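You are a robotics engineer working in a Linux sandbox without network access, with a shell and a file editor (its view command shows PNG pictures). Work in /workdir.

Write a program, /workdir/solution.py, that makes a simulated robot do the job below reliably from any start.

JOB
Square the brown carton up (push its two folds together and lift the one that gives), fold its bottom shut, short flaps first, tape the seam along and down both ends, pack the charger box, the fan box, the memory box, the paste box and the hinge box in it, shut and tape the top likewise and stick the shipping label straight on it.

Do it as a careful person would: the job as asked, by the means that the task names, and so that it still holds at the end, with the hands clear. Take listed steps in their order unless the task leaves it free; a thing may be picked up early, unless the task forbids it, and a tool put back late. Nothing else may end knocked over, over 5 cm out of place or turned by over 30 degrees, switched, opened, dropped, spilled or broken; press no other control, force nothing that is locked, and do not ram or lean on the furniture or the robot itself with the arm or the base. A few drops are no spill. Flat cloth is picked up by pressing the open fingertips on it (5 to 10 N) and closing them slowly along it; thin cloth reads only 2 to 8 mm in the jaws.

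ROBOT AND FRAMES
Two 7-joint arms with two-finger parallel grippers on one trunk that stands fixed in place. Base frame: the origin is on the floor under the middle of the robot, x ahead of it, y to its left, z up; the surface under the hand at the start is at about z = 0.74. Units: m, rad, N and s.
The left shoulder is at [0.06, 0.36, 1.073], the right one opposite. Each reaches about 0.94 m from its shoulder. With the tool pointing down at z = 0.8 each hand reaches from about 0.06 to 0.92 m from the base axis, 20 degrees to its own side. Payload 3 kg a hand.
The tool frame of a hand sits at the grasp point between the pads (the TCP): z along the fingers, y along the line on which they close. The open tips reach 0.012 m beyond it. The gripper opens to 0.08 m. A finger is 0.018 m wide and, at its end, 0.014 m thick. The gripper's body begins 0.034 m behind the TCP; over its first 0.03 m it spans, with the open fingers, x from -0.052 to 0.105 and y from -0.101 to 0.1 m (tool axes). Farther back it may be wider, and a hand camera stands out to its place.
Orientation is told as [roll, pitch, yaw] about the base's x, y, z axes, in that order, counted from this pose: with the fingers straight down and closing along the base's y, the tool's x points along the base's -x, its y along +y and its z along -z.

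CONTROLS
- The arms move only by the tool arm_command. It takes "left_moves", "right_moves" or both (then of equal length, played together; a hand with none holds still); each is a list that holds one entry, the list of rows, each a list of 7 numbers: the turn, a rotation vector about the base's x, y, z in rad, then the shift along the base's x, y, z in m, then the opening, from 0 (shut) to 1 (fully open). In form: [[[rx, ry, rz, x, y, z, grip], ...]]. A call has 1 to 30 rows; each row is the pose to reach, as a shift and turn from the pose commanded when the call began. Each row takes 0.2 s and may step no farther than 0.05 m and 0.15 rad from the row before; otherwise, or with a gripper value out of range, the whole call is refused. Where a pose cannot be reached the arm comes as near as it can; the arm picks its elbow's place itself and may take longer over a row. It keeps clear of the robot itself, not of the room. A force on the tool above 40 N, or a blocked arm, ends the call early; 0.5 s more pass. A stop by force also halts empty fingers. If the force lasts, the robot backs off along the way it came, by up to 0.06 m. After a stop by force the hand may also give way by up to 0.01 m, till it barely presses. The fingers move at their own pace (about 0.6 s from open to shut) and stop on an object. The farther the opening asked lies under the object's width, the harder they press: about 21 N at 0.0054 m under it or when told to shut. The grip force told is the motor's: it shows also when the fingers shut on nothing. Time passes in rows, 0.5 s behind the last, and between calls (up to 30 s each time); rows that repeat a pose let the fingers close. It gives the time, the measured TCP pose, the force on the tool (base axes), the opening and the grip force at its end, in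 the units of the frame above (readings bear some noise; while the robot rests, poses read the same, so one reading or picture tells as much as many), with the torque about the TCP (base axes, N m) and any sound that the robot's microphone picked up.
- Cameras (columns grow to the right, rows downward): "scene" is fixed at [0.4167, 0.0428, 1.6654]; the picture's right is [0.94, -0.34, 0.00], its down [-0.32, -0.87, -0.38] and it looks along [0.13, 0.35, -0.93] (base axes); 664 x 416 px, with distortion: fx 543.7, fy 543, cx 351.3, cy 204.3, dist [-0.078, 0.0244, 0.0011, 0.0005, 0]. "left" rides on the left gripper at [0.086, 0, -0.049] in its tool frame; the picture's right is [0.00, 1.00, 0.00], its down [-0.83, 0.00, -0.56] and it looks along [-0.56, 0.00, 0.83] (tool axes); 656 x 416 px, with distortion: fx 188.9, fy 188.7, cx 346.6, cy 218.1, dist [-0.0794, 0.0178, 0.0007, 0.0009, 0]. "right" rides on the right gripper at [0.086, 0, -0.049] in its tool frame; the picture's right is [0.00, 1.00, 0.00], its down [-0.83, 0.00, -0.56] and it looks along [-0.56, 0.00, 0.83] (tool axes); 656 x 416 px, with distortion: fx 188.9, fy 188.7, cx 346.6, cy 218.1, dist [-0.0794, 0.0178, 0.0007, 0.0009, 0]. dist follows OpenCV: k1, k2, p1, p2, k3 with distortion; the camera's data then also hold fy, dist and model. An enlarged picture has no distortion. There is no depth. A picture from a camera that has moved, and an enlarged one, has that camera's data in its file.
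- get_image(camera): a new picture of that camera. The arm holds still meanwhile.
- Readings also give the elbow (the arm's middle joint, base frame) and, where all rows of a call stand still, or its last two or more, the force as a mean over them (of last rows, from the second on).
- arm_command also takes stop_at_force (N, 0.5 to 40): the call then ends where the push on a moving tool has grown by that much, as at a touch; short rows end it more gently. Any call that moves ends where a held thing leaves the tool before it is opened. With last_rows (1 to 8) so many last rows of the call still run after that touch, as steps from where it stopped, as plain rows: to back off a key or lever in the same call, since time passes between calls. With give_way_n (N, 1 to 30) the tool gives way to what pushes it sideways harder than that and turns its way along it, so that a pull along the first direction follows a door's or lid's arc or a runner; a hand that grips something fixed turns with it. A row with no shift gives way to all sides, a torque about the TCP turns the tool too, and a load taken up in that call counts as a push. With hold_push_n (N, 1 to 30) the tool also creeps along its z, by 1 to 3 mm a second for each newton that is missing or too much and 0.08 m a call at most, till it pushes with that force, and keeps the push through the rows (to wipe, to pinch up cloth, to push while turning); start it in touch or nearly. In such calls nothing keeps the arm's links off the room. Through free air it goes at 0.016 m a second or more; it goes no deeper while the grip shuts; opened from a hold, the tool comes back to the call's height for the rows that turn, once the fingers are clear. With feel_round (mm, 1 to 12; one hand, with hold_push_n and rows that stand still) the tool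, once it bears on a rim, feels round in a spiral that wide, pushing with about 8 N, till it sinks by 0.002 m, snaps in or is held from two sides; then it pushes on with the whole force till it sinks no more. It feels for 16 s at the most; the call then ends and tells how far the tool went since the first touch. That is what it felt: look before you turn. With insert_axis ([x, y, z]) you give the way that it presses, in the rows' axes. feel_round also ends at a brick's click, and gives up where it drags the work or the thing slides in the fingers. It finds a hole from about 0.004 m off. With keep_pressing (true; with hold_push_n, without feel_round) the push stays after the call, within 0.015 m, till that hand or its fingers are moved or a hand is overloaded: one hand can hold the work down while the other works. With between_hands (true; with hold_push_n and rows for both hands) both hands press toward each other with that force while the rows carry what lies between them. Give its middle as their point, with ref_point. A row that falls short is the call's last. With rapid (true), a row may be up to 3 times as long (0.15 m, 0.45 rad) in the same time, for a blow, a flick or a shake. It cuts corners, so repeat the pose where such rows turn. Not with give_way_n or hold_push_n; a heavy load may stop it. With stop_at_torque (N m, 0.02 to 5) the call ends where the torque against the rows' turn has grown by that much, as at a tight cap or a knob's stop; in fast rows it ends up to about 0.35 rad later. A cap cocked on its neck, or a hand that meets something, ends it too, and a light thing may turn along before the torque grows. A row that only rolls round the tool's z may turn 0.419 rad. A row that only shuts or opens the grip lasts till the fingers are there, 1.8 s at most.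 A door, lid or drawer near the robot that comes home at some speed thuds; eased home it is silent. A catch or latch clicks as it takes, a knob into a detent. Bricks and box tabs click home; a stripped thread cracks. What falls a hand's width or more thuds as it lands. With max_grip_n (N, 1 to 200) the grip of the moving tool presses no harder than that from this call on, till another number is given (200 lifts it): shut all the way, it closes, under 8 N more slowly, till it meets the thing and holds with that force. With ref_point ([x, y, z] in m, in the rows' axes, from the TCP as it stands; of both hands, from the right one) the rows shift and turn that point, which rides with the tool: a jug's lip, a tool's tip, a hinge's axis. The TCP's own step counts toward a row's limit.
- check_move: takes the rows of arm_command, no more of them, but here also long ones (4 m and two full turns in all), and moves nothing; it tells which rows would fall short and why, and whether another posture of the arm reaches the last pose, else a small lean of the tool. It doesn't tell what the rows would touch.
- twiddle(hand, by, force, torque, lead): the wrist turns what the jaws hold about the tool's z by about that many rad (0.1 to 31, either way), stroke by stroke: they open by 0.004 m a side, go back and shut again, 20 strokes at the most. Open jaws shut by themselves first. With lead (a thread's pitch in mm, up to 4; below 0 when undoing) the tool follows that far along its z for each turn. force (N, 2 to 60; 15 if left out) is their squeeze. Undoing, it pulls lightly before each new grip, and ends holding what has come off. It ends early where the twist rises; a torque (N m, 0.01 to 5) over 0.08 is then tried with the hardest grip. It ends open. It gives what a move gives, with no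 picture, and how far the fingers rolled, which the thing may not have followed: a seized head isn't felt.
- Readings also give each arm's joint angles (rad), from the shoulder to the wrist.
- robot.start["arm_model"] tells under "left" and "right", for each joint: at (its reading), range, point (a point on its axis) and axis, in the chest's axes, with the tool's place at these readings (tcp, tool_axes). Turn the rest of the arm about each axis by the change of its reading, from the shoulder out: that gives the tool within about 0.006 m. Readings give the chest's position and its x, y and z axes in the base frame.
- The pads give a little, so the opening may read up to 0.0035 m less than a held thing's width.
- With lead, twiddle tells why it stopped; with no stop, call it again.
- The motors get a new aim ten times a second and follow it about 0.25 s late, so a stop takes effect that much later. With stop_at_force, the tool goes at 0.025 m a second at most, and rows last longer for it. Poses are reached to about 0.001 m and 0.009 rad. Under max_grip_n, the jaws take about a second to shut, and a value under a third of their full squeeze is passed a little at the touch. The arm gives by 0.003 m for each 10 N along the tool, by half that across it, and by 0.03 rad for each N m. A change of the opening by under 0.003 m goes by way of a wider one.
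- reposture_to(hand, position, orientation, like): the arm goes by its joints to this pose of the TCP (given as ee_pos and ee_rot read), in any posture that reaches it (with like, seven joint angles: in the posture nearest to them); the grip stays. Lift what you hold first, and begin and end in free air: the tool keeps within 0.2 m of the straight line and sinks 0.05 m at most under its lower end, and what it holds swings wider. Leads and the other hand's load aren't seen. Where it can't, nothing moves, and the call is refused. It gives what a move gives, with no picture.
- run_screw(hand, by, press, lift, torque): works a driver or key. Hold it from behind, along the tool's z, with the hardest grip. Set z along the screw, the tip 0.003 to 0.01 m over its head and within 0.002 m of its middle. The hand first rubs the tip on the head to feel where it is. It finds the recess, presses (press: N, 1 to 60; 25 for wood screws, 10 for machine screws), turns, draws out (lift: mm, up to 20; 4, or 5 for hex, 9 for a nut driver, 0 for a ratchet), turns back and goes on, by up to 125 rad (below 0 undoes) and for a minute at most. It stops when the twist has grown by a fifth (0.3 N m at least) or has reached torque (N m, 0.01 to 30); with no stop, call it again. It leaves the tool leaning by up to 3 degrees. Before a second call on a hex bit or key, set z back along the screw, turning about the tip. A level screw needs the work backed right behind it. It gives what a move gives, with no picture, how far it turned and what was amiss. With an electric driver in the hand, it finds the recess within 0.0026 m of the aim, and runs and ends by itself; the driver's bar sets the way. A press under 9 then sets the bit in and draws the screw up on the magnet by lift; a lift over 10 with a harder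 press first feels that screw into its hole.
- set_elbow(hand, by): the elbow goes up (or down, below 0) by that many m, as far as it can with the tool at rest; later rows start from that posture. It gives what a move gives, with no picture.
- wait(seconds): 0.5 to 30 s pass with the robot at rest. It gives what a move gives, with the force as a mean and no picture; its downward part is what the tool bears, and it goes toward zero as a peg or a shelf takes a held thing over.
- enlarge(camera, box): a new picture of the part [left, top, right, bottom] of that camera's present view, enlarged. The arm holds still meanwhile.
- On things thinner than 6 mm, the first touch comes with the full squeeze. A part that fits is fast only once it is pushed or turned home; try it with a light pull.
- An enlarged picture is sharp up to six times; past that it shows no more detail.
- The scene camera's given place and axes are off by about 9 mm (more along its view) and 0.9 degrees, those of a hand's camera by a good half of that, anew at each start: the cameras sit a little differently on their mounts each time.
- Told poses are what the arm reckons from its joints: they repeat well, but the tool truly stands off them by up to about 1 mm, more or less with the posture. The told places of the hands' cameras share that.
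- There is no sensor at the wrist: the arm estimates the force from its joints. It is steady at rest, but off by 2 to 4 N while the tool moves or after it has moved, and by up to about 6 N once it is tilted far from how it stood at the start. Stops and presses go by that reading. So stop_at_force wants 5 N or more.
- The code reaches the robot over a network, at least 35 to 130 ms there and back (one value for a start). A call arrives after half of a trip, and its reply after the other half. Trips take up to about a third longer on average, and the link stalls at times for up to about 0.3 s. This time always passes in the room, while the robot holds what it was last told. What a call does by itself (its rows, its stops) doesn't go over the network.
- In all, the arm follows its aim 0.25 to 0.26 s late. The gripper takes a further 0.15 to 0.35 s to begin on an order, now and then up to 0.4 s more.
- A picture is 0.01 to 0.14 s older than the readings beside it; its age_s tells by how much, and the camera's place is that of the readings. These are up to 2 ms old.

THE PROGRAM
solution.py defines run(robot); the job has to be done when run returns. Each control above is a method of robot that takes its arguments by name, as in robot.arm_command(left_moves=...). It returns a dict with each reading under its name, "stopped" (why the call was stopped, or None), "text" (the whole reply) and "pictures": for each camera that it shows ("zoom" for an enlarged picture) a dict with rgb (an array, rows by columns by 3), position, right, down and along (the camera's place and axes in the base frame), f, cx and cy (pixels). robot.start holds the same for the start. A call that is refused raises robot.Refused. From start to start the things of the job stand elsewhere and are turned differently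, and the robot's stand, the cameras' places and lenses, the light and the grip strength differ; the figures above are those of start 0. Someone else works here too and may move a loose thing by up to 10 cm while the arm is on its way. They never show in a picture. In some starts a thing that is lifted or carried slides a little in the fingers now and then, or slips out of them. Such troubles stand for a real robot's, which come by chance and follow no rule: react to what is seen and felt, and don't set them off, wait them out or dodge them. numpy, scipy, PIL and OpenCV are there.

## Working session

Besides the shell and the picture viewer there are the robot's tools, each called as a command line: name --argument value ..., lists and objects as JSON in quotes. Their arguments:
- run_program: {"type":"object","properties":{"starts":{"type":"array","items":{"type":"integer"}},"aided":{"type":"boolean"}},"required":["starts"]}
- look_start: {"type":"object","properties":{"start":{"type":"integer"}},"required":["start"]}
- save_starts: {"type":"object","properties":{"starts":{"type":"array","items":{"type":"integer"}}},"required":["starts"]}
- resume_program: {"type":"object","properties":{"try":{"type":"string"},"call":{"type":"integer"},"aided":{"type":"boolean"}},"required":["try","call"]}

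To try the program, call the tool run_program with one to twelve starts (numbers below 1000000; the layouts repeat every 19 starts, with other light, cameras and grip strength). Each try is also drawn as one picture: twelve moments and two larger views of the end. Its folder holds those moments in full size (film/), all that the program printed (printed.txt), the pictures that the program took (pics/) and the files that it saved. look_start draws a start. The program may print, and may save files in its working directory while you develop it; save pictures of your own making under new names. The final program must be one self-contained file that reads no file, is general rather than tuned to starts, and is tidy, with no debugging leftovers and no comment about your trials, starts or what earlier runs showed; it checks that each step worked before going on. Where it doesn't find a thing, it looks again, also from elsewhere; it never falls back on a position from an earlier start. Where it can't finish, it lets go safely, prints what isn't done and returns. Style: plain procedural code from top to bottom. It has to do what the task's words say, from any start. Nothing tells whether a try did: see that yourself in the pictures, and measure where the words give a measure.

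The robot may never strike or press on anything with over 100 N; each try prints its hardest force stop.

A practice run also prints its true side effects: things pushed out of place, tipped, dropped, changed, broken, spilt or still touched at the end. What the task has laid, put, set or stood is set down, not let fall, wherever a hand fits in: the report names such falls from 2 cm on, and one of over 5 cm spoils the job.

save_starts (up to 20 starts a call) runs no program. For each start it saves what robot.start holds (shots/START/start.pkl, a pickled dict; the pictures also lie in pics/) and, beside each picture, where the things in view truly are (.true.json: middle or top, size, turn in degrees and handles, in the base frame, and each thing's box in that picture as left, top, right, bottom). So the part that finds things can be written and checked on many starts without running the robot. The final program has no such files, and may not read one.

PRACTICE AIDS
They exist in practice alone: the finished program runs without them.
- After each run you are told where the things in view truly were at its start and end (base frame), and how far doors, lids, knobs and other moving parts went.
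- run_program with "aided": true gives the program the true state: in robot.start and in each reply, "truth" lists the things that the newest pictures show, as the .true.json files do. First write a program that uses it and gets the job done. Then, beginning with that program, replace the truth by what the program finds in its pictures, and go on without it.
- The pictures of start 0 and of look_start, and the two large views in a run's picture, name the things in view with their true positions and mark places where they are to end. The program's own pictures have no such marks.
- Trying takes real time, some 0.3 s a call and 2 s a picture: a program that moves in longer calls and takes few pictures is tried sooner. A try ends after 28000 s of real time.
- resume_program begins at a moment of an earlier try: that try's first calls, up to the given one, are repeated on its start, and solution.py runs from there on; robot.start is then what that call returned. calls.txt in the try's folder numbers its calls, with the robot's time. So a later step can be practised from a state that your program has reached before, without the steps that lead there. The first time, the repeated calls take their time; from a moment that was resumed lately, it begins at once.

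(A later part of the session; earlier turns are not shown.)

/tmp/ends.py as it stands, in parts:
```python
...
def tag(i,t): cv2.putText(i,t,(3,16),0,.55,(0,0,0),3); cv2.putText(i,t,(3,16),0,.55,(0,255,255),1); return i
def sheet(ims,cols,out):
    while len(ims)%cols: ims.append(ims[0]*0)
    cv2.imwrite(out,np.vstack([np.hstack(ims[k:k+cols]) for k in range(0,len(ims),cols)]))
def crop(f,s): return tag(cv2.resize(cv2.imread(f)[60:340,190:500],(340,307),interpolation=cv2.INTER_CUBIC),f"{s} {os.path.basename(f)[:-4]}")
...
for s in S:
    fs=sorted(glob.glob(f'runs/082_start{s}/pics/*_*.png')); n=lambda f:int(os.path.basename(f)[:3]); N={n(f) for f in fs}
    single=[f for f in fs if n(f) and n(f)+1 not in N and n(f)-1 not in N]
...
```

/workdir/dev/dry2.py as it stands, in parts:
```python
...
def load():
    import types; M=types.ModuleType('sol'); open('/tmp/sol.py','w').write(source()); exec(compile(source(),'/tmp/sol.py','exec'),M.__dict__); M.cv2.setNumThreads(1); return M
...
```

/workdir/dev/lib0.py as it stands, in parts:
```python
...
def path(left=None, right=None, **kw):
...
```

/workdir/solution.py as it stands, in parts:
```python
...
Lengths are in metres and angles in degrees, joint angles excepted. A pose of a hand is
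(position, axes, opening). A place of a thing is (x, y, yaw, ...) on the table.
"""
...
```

View /tmp/bp.png

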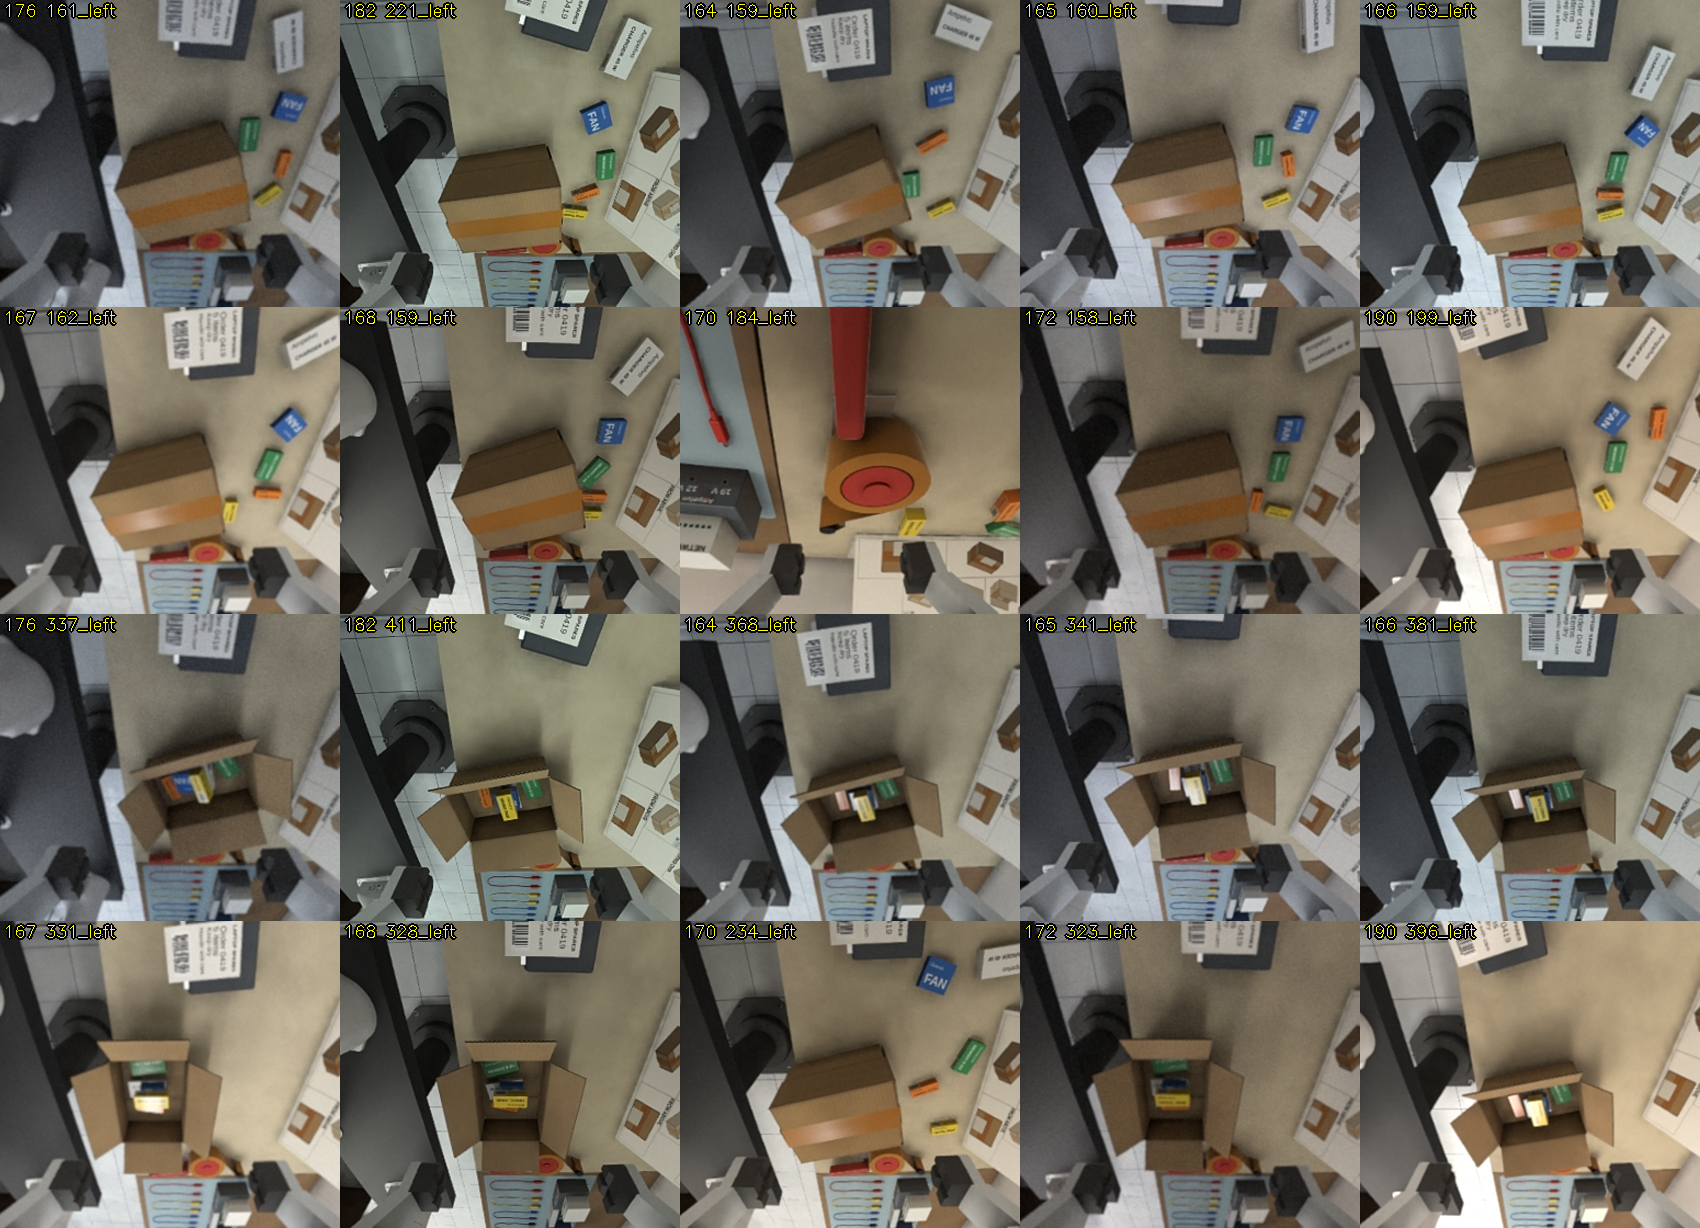

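View /tmp/e.png

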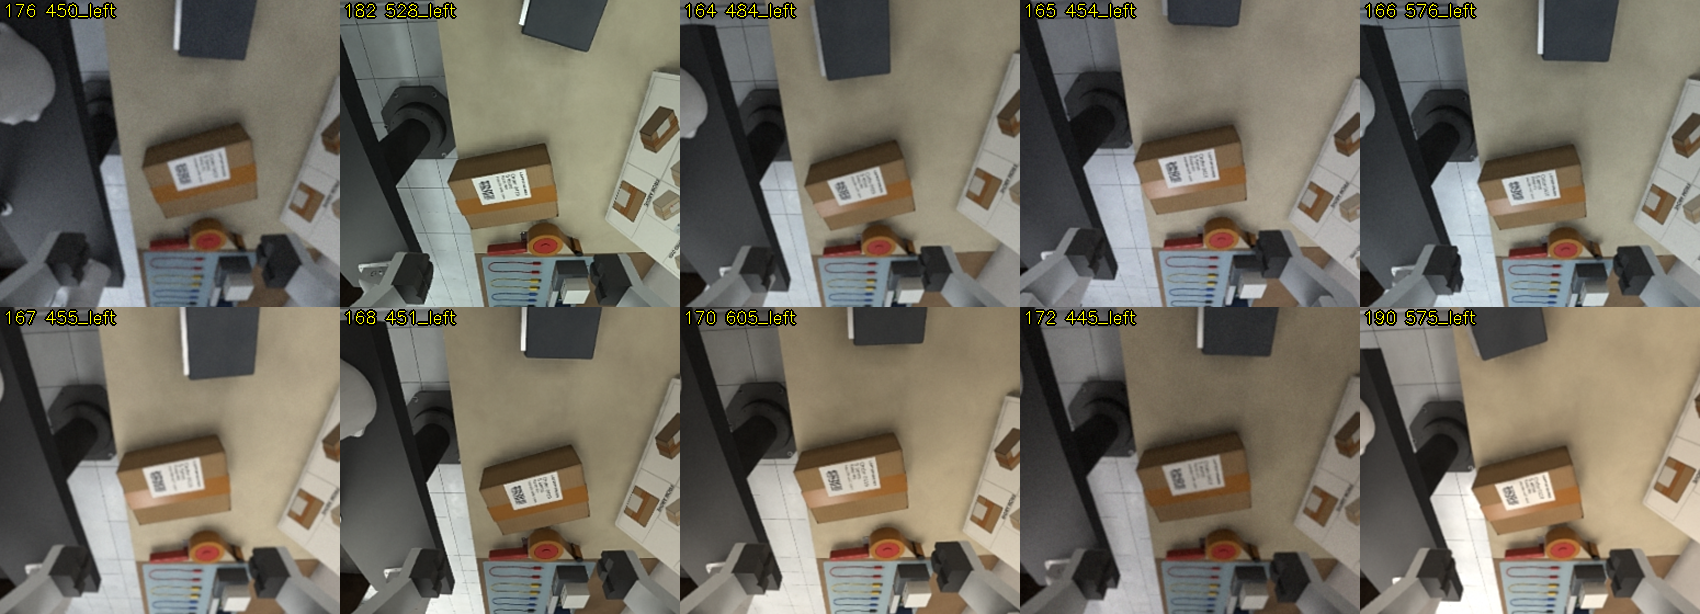

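```bash
cd /workdir; cat > /tmp/ends2.py <<'E'
import glob,cv2,numpy as np,os,json
exec(open('/tmp/ends.py').read().split('E,B,P')[0])
W={176:((.336,.12),(.549,.187)),182:((.412,.107),(.63,.156)),164:((.369,.109),(.581,.179)),165:((.387,.081),(.605,.131)),166:((.381,.12),(.599,.17)),167:((.384,.098),(.602,.147)),168:((.381,.103),(.593,.173)),170:((.377,.094),(.595,.142)),172:((.386,.099),(.604,.151)),190:((.381,.148),(.596,.209))}
n=lambda f:int(os.path.basename(f)[:3]); out=[]
for k in (0,1):
  for s in S:
    fs=sorted(glob.glob(f'runs/082_start{s}/pics/*_*.png'))[-9:]; p=np.r_[W[s][k],.8]; nrm=np.r_[np.subtract(W[s][k],W[s][1-k]),0]; best=None
    for f in fs:
        c=json.load(open(f[:-4]+'.json')); d=p-c['position']; q=np.array([d@c[a] for a in ('right','down','along')]); x=q[:2]/q[2]; r=x@x; x=x*(1-.079*r+.018*r*r); u=x*c.get('f',189)+(c['cx'],c['cy'])
        sc=-d@nrm/np.linalg.norm(d)**2
        if q[2]>0 and 5<u[0]<650 and 5<u[1]<410 and (best is None or sc>best[0]): best=(sc,f,u)
    out.append(tag(cv2.resize(cv2.getRectSubPix(cv2.imread(best[1]),(150,135),tuple(map(float,best[2]))),(340,307),interpolation=cv2.INTER_CUBIC),f"{s} {'near far'.split()[k]} {os.path.basename(best[1])[:-4]}"))
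fs=[f for f in sorted(glob.glob('runs/082_start170/pics/*_left.png')) if 370<n(f)<450]
out+=[crop(f,170) for f in fs[-5:]]
sheet(out,5,'/tmp/w.png')
E
python3 /tmp/ends2.py; cmp solution.py runs/082_start190/solution.py && echo same; grep -n "open(\|truth\|imwrite\|pickle\|^import\|^from" solution.py
```

```text
same
6:import itertools
8:import cv2
9:import numpy as np
10:from scipy.optimize import least_squares
11:from scipy.spatial.transform import Rotation
```

View /tmp/w.png

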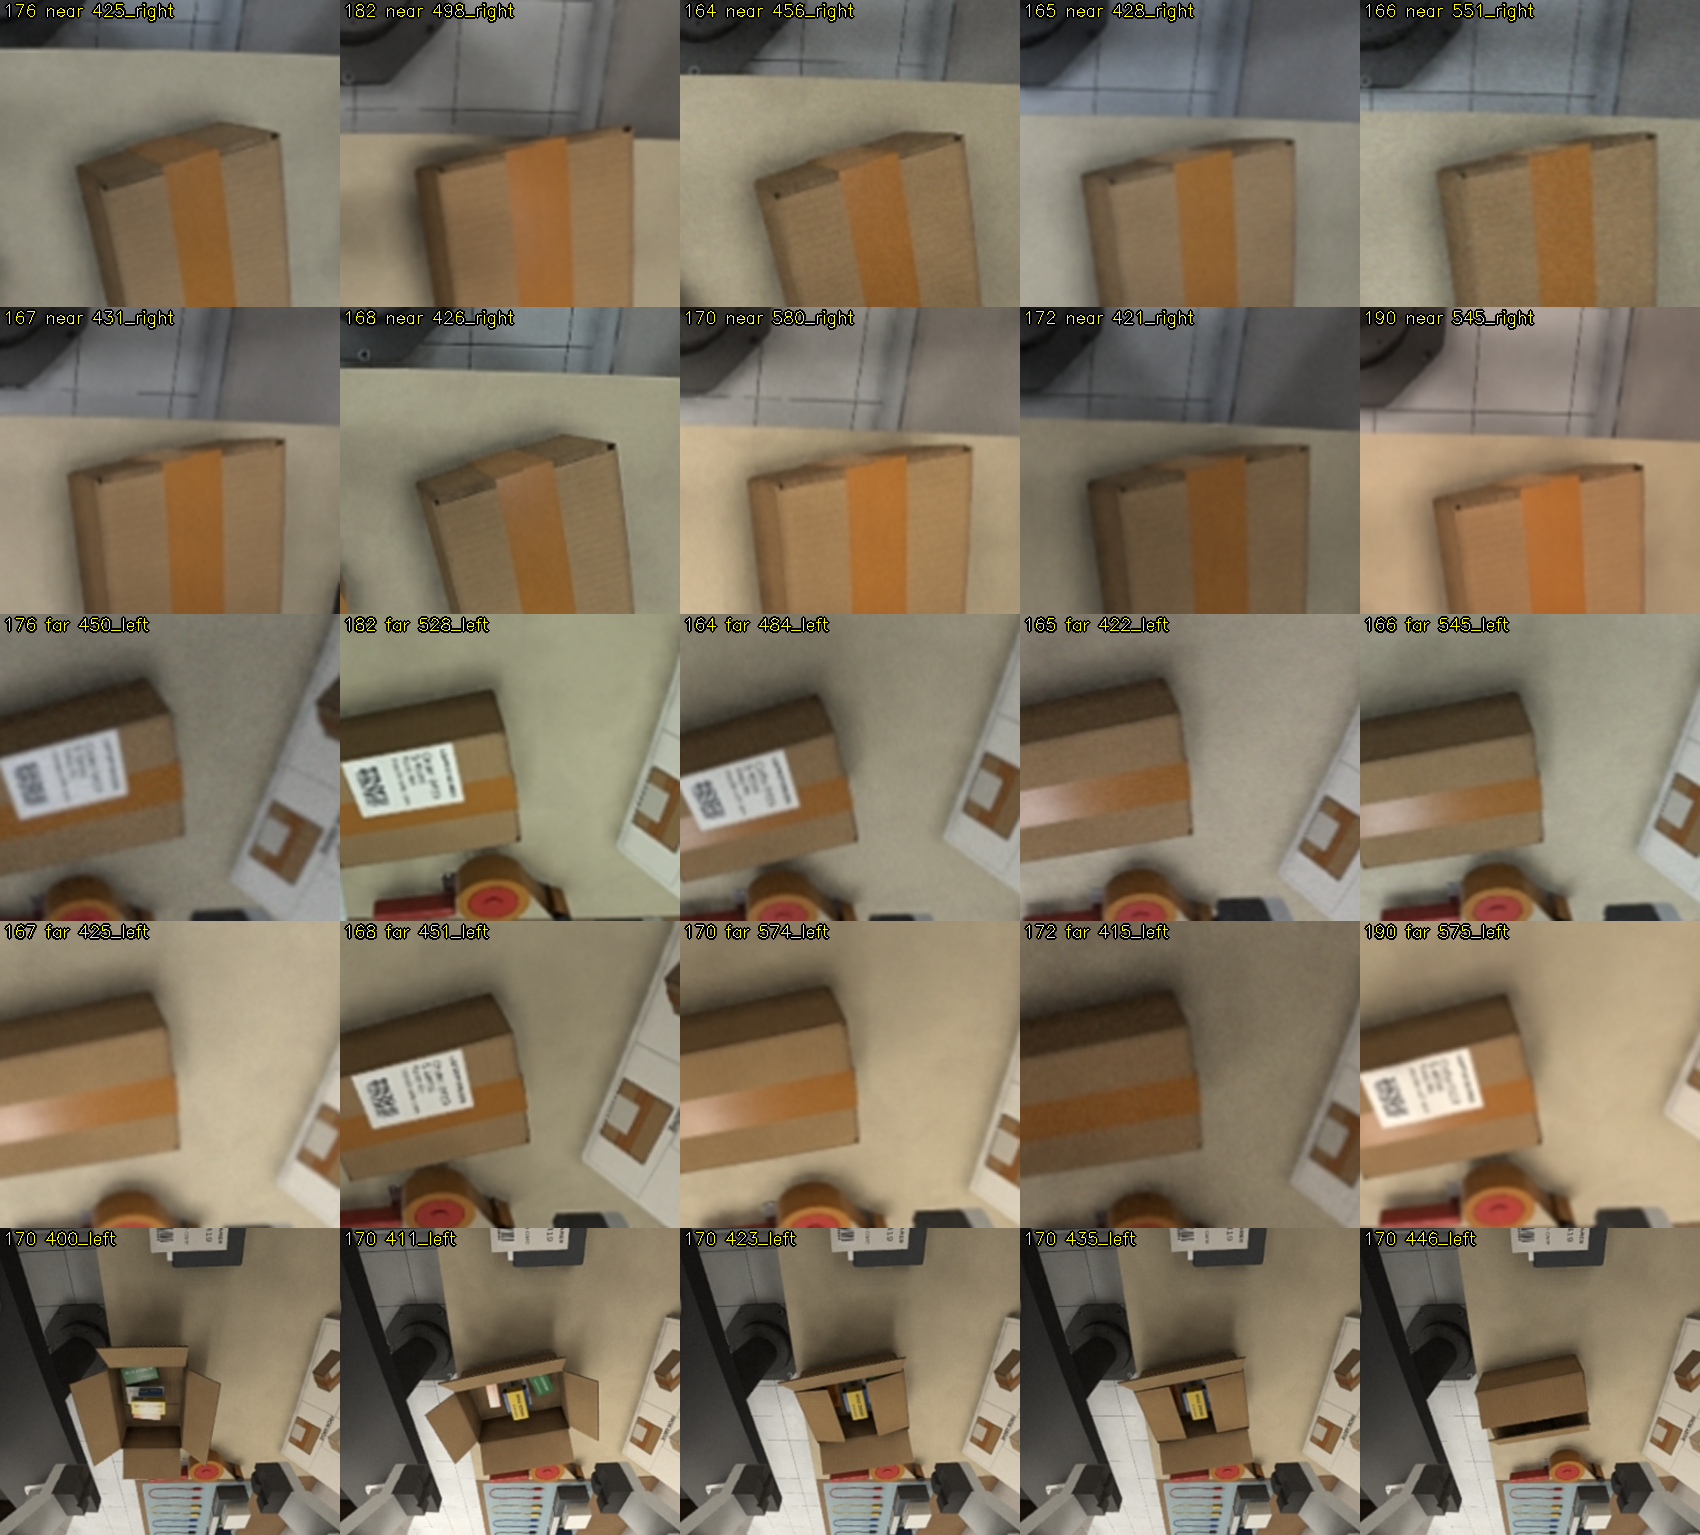

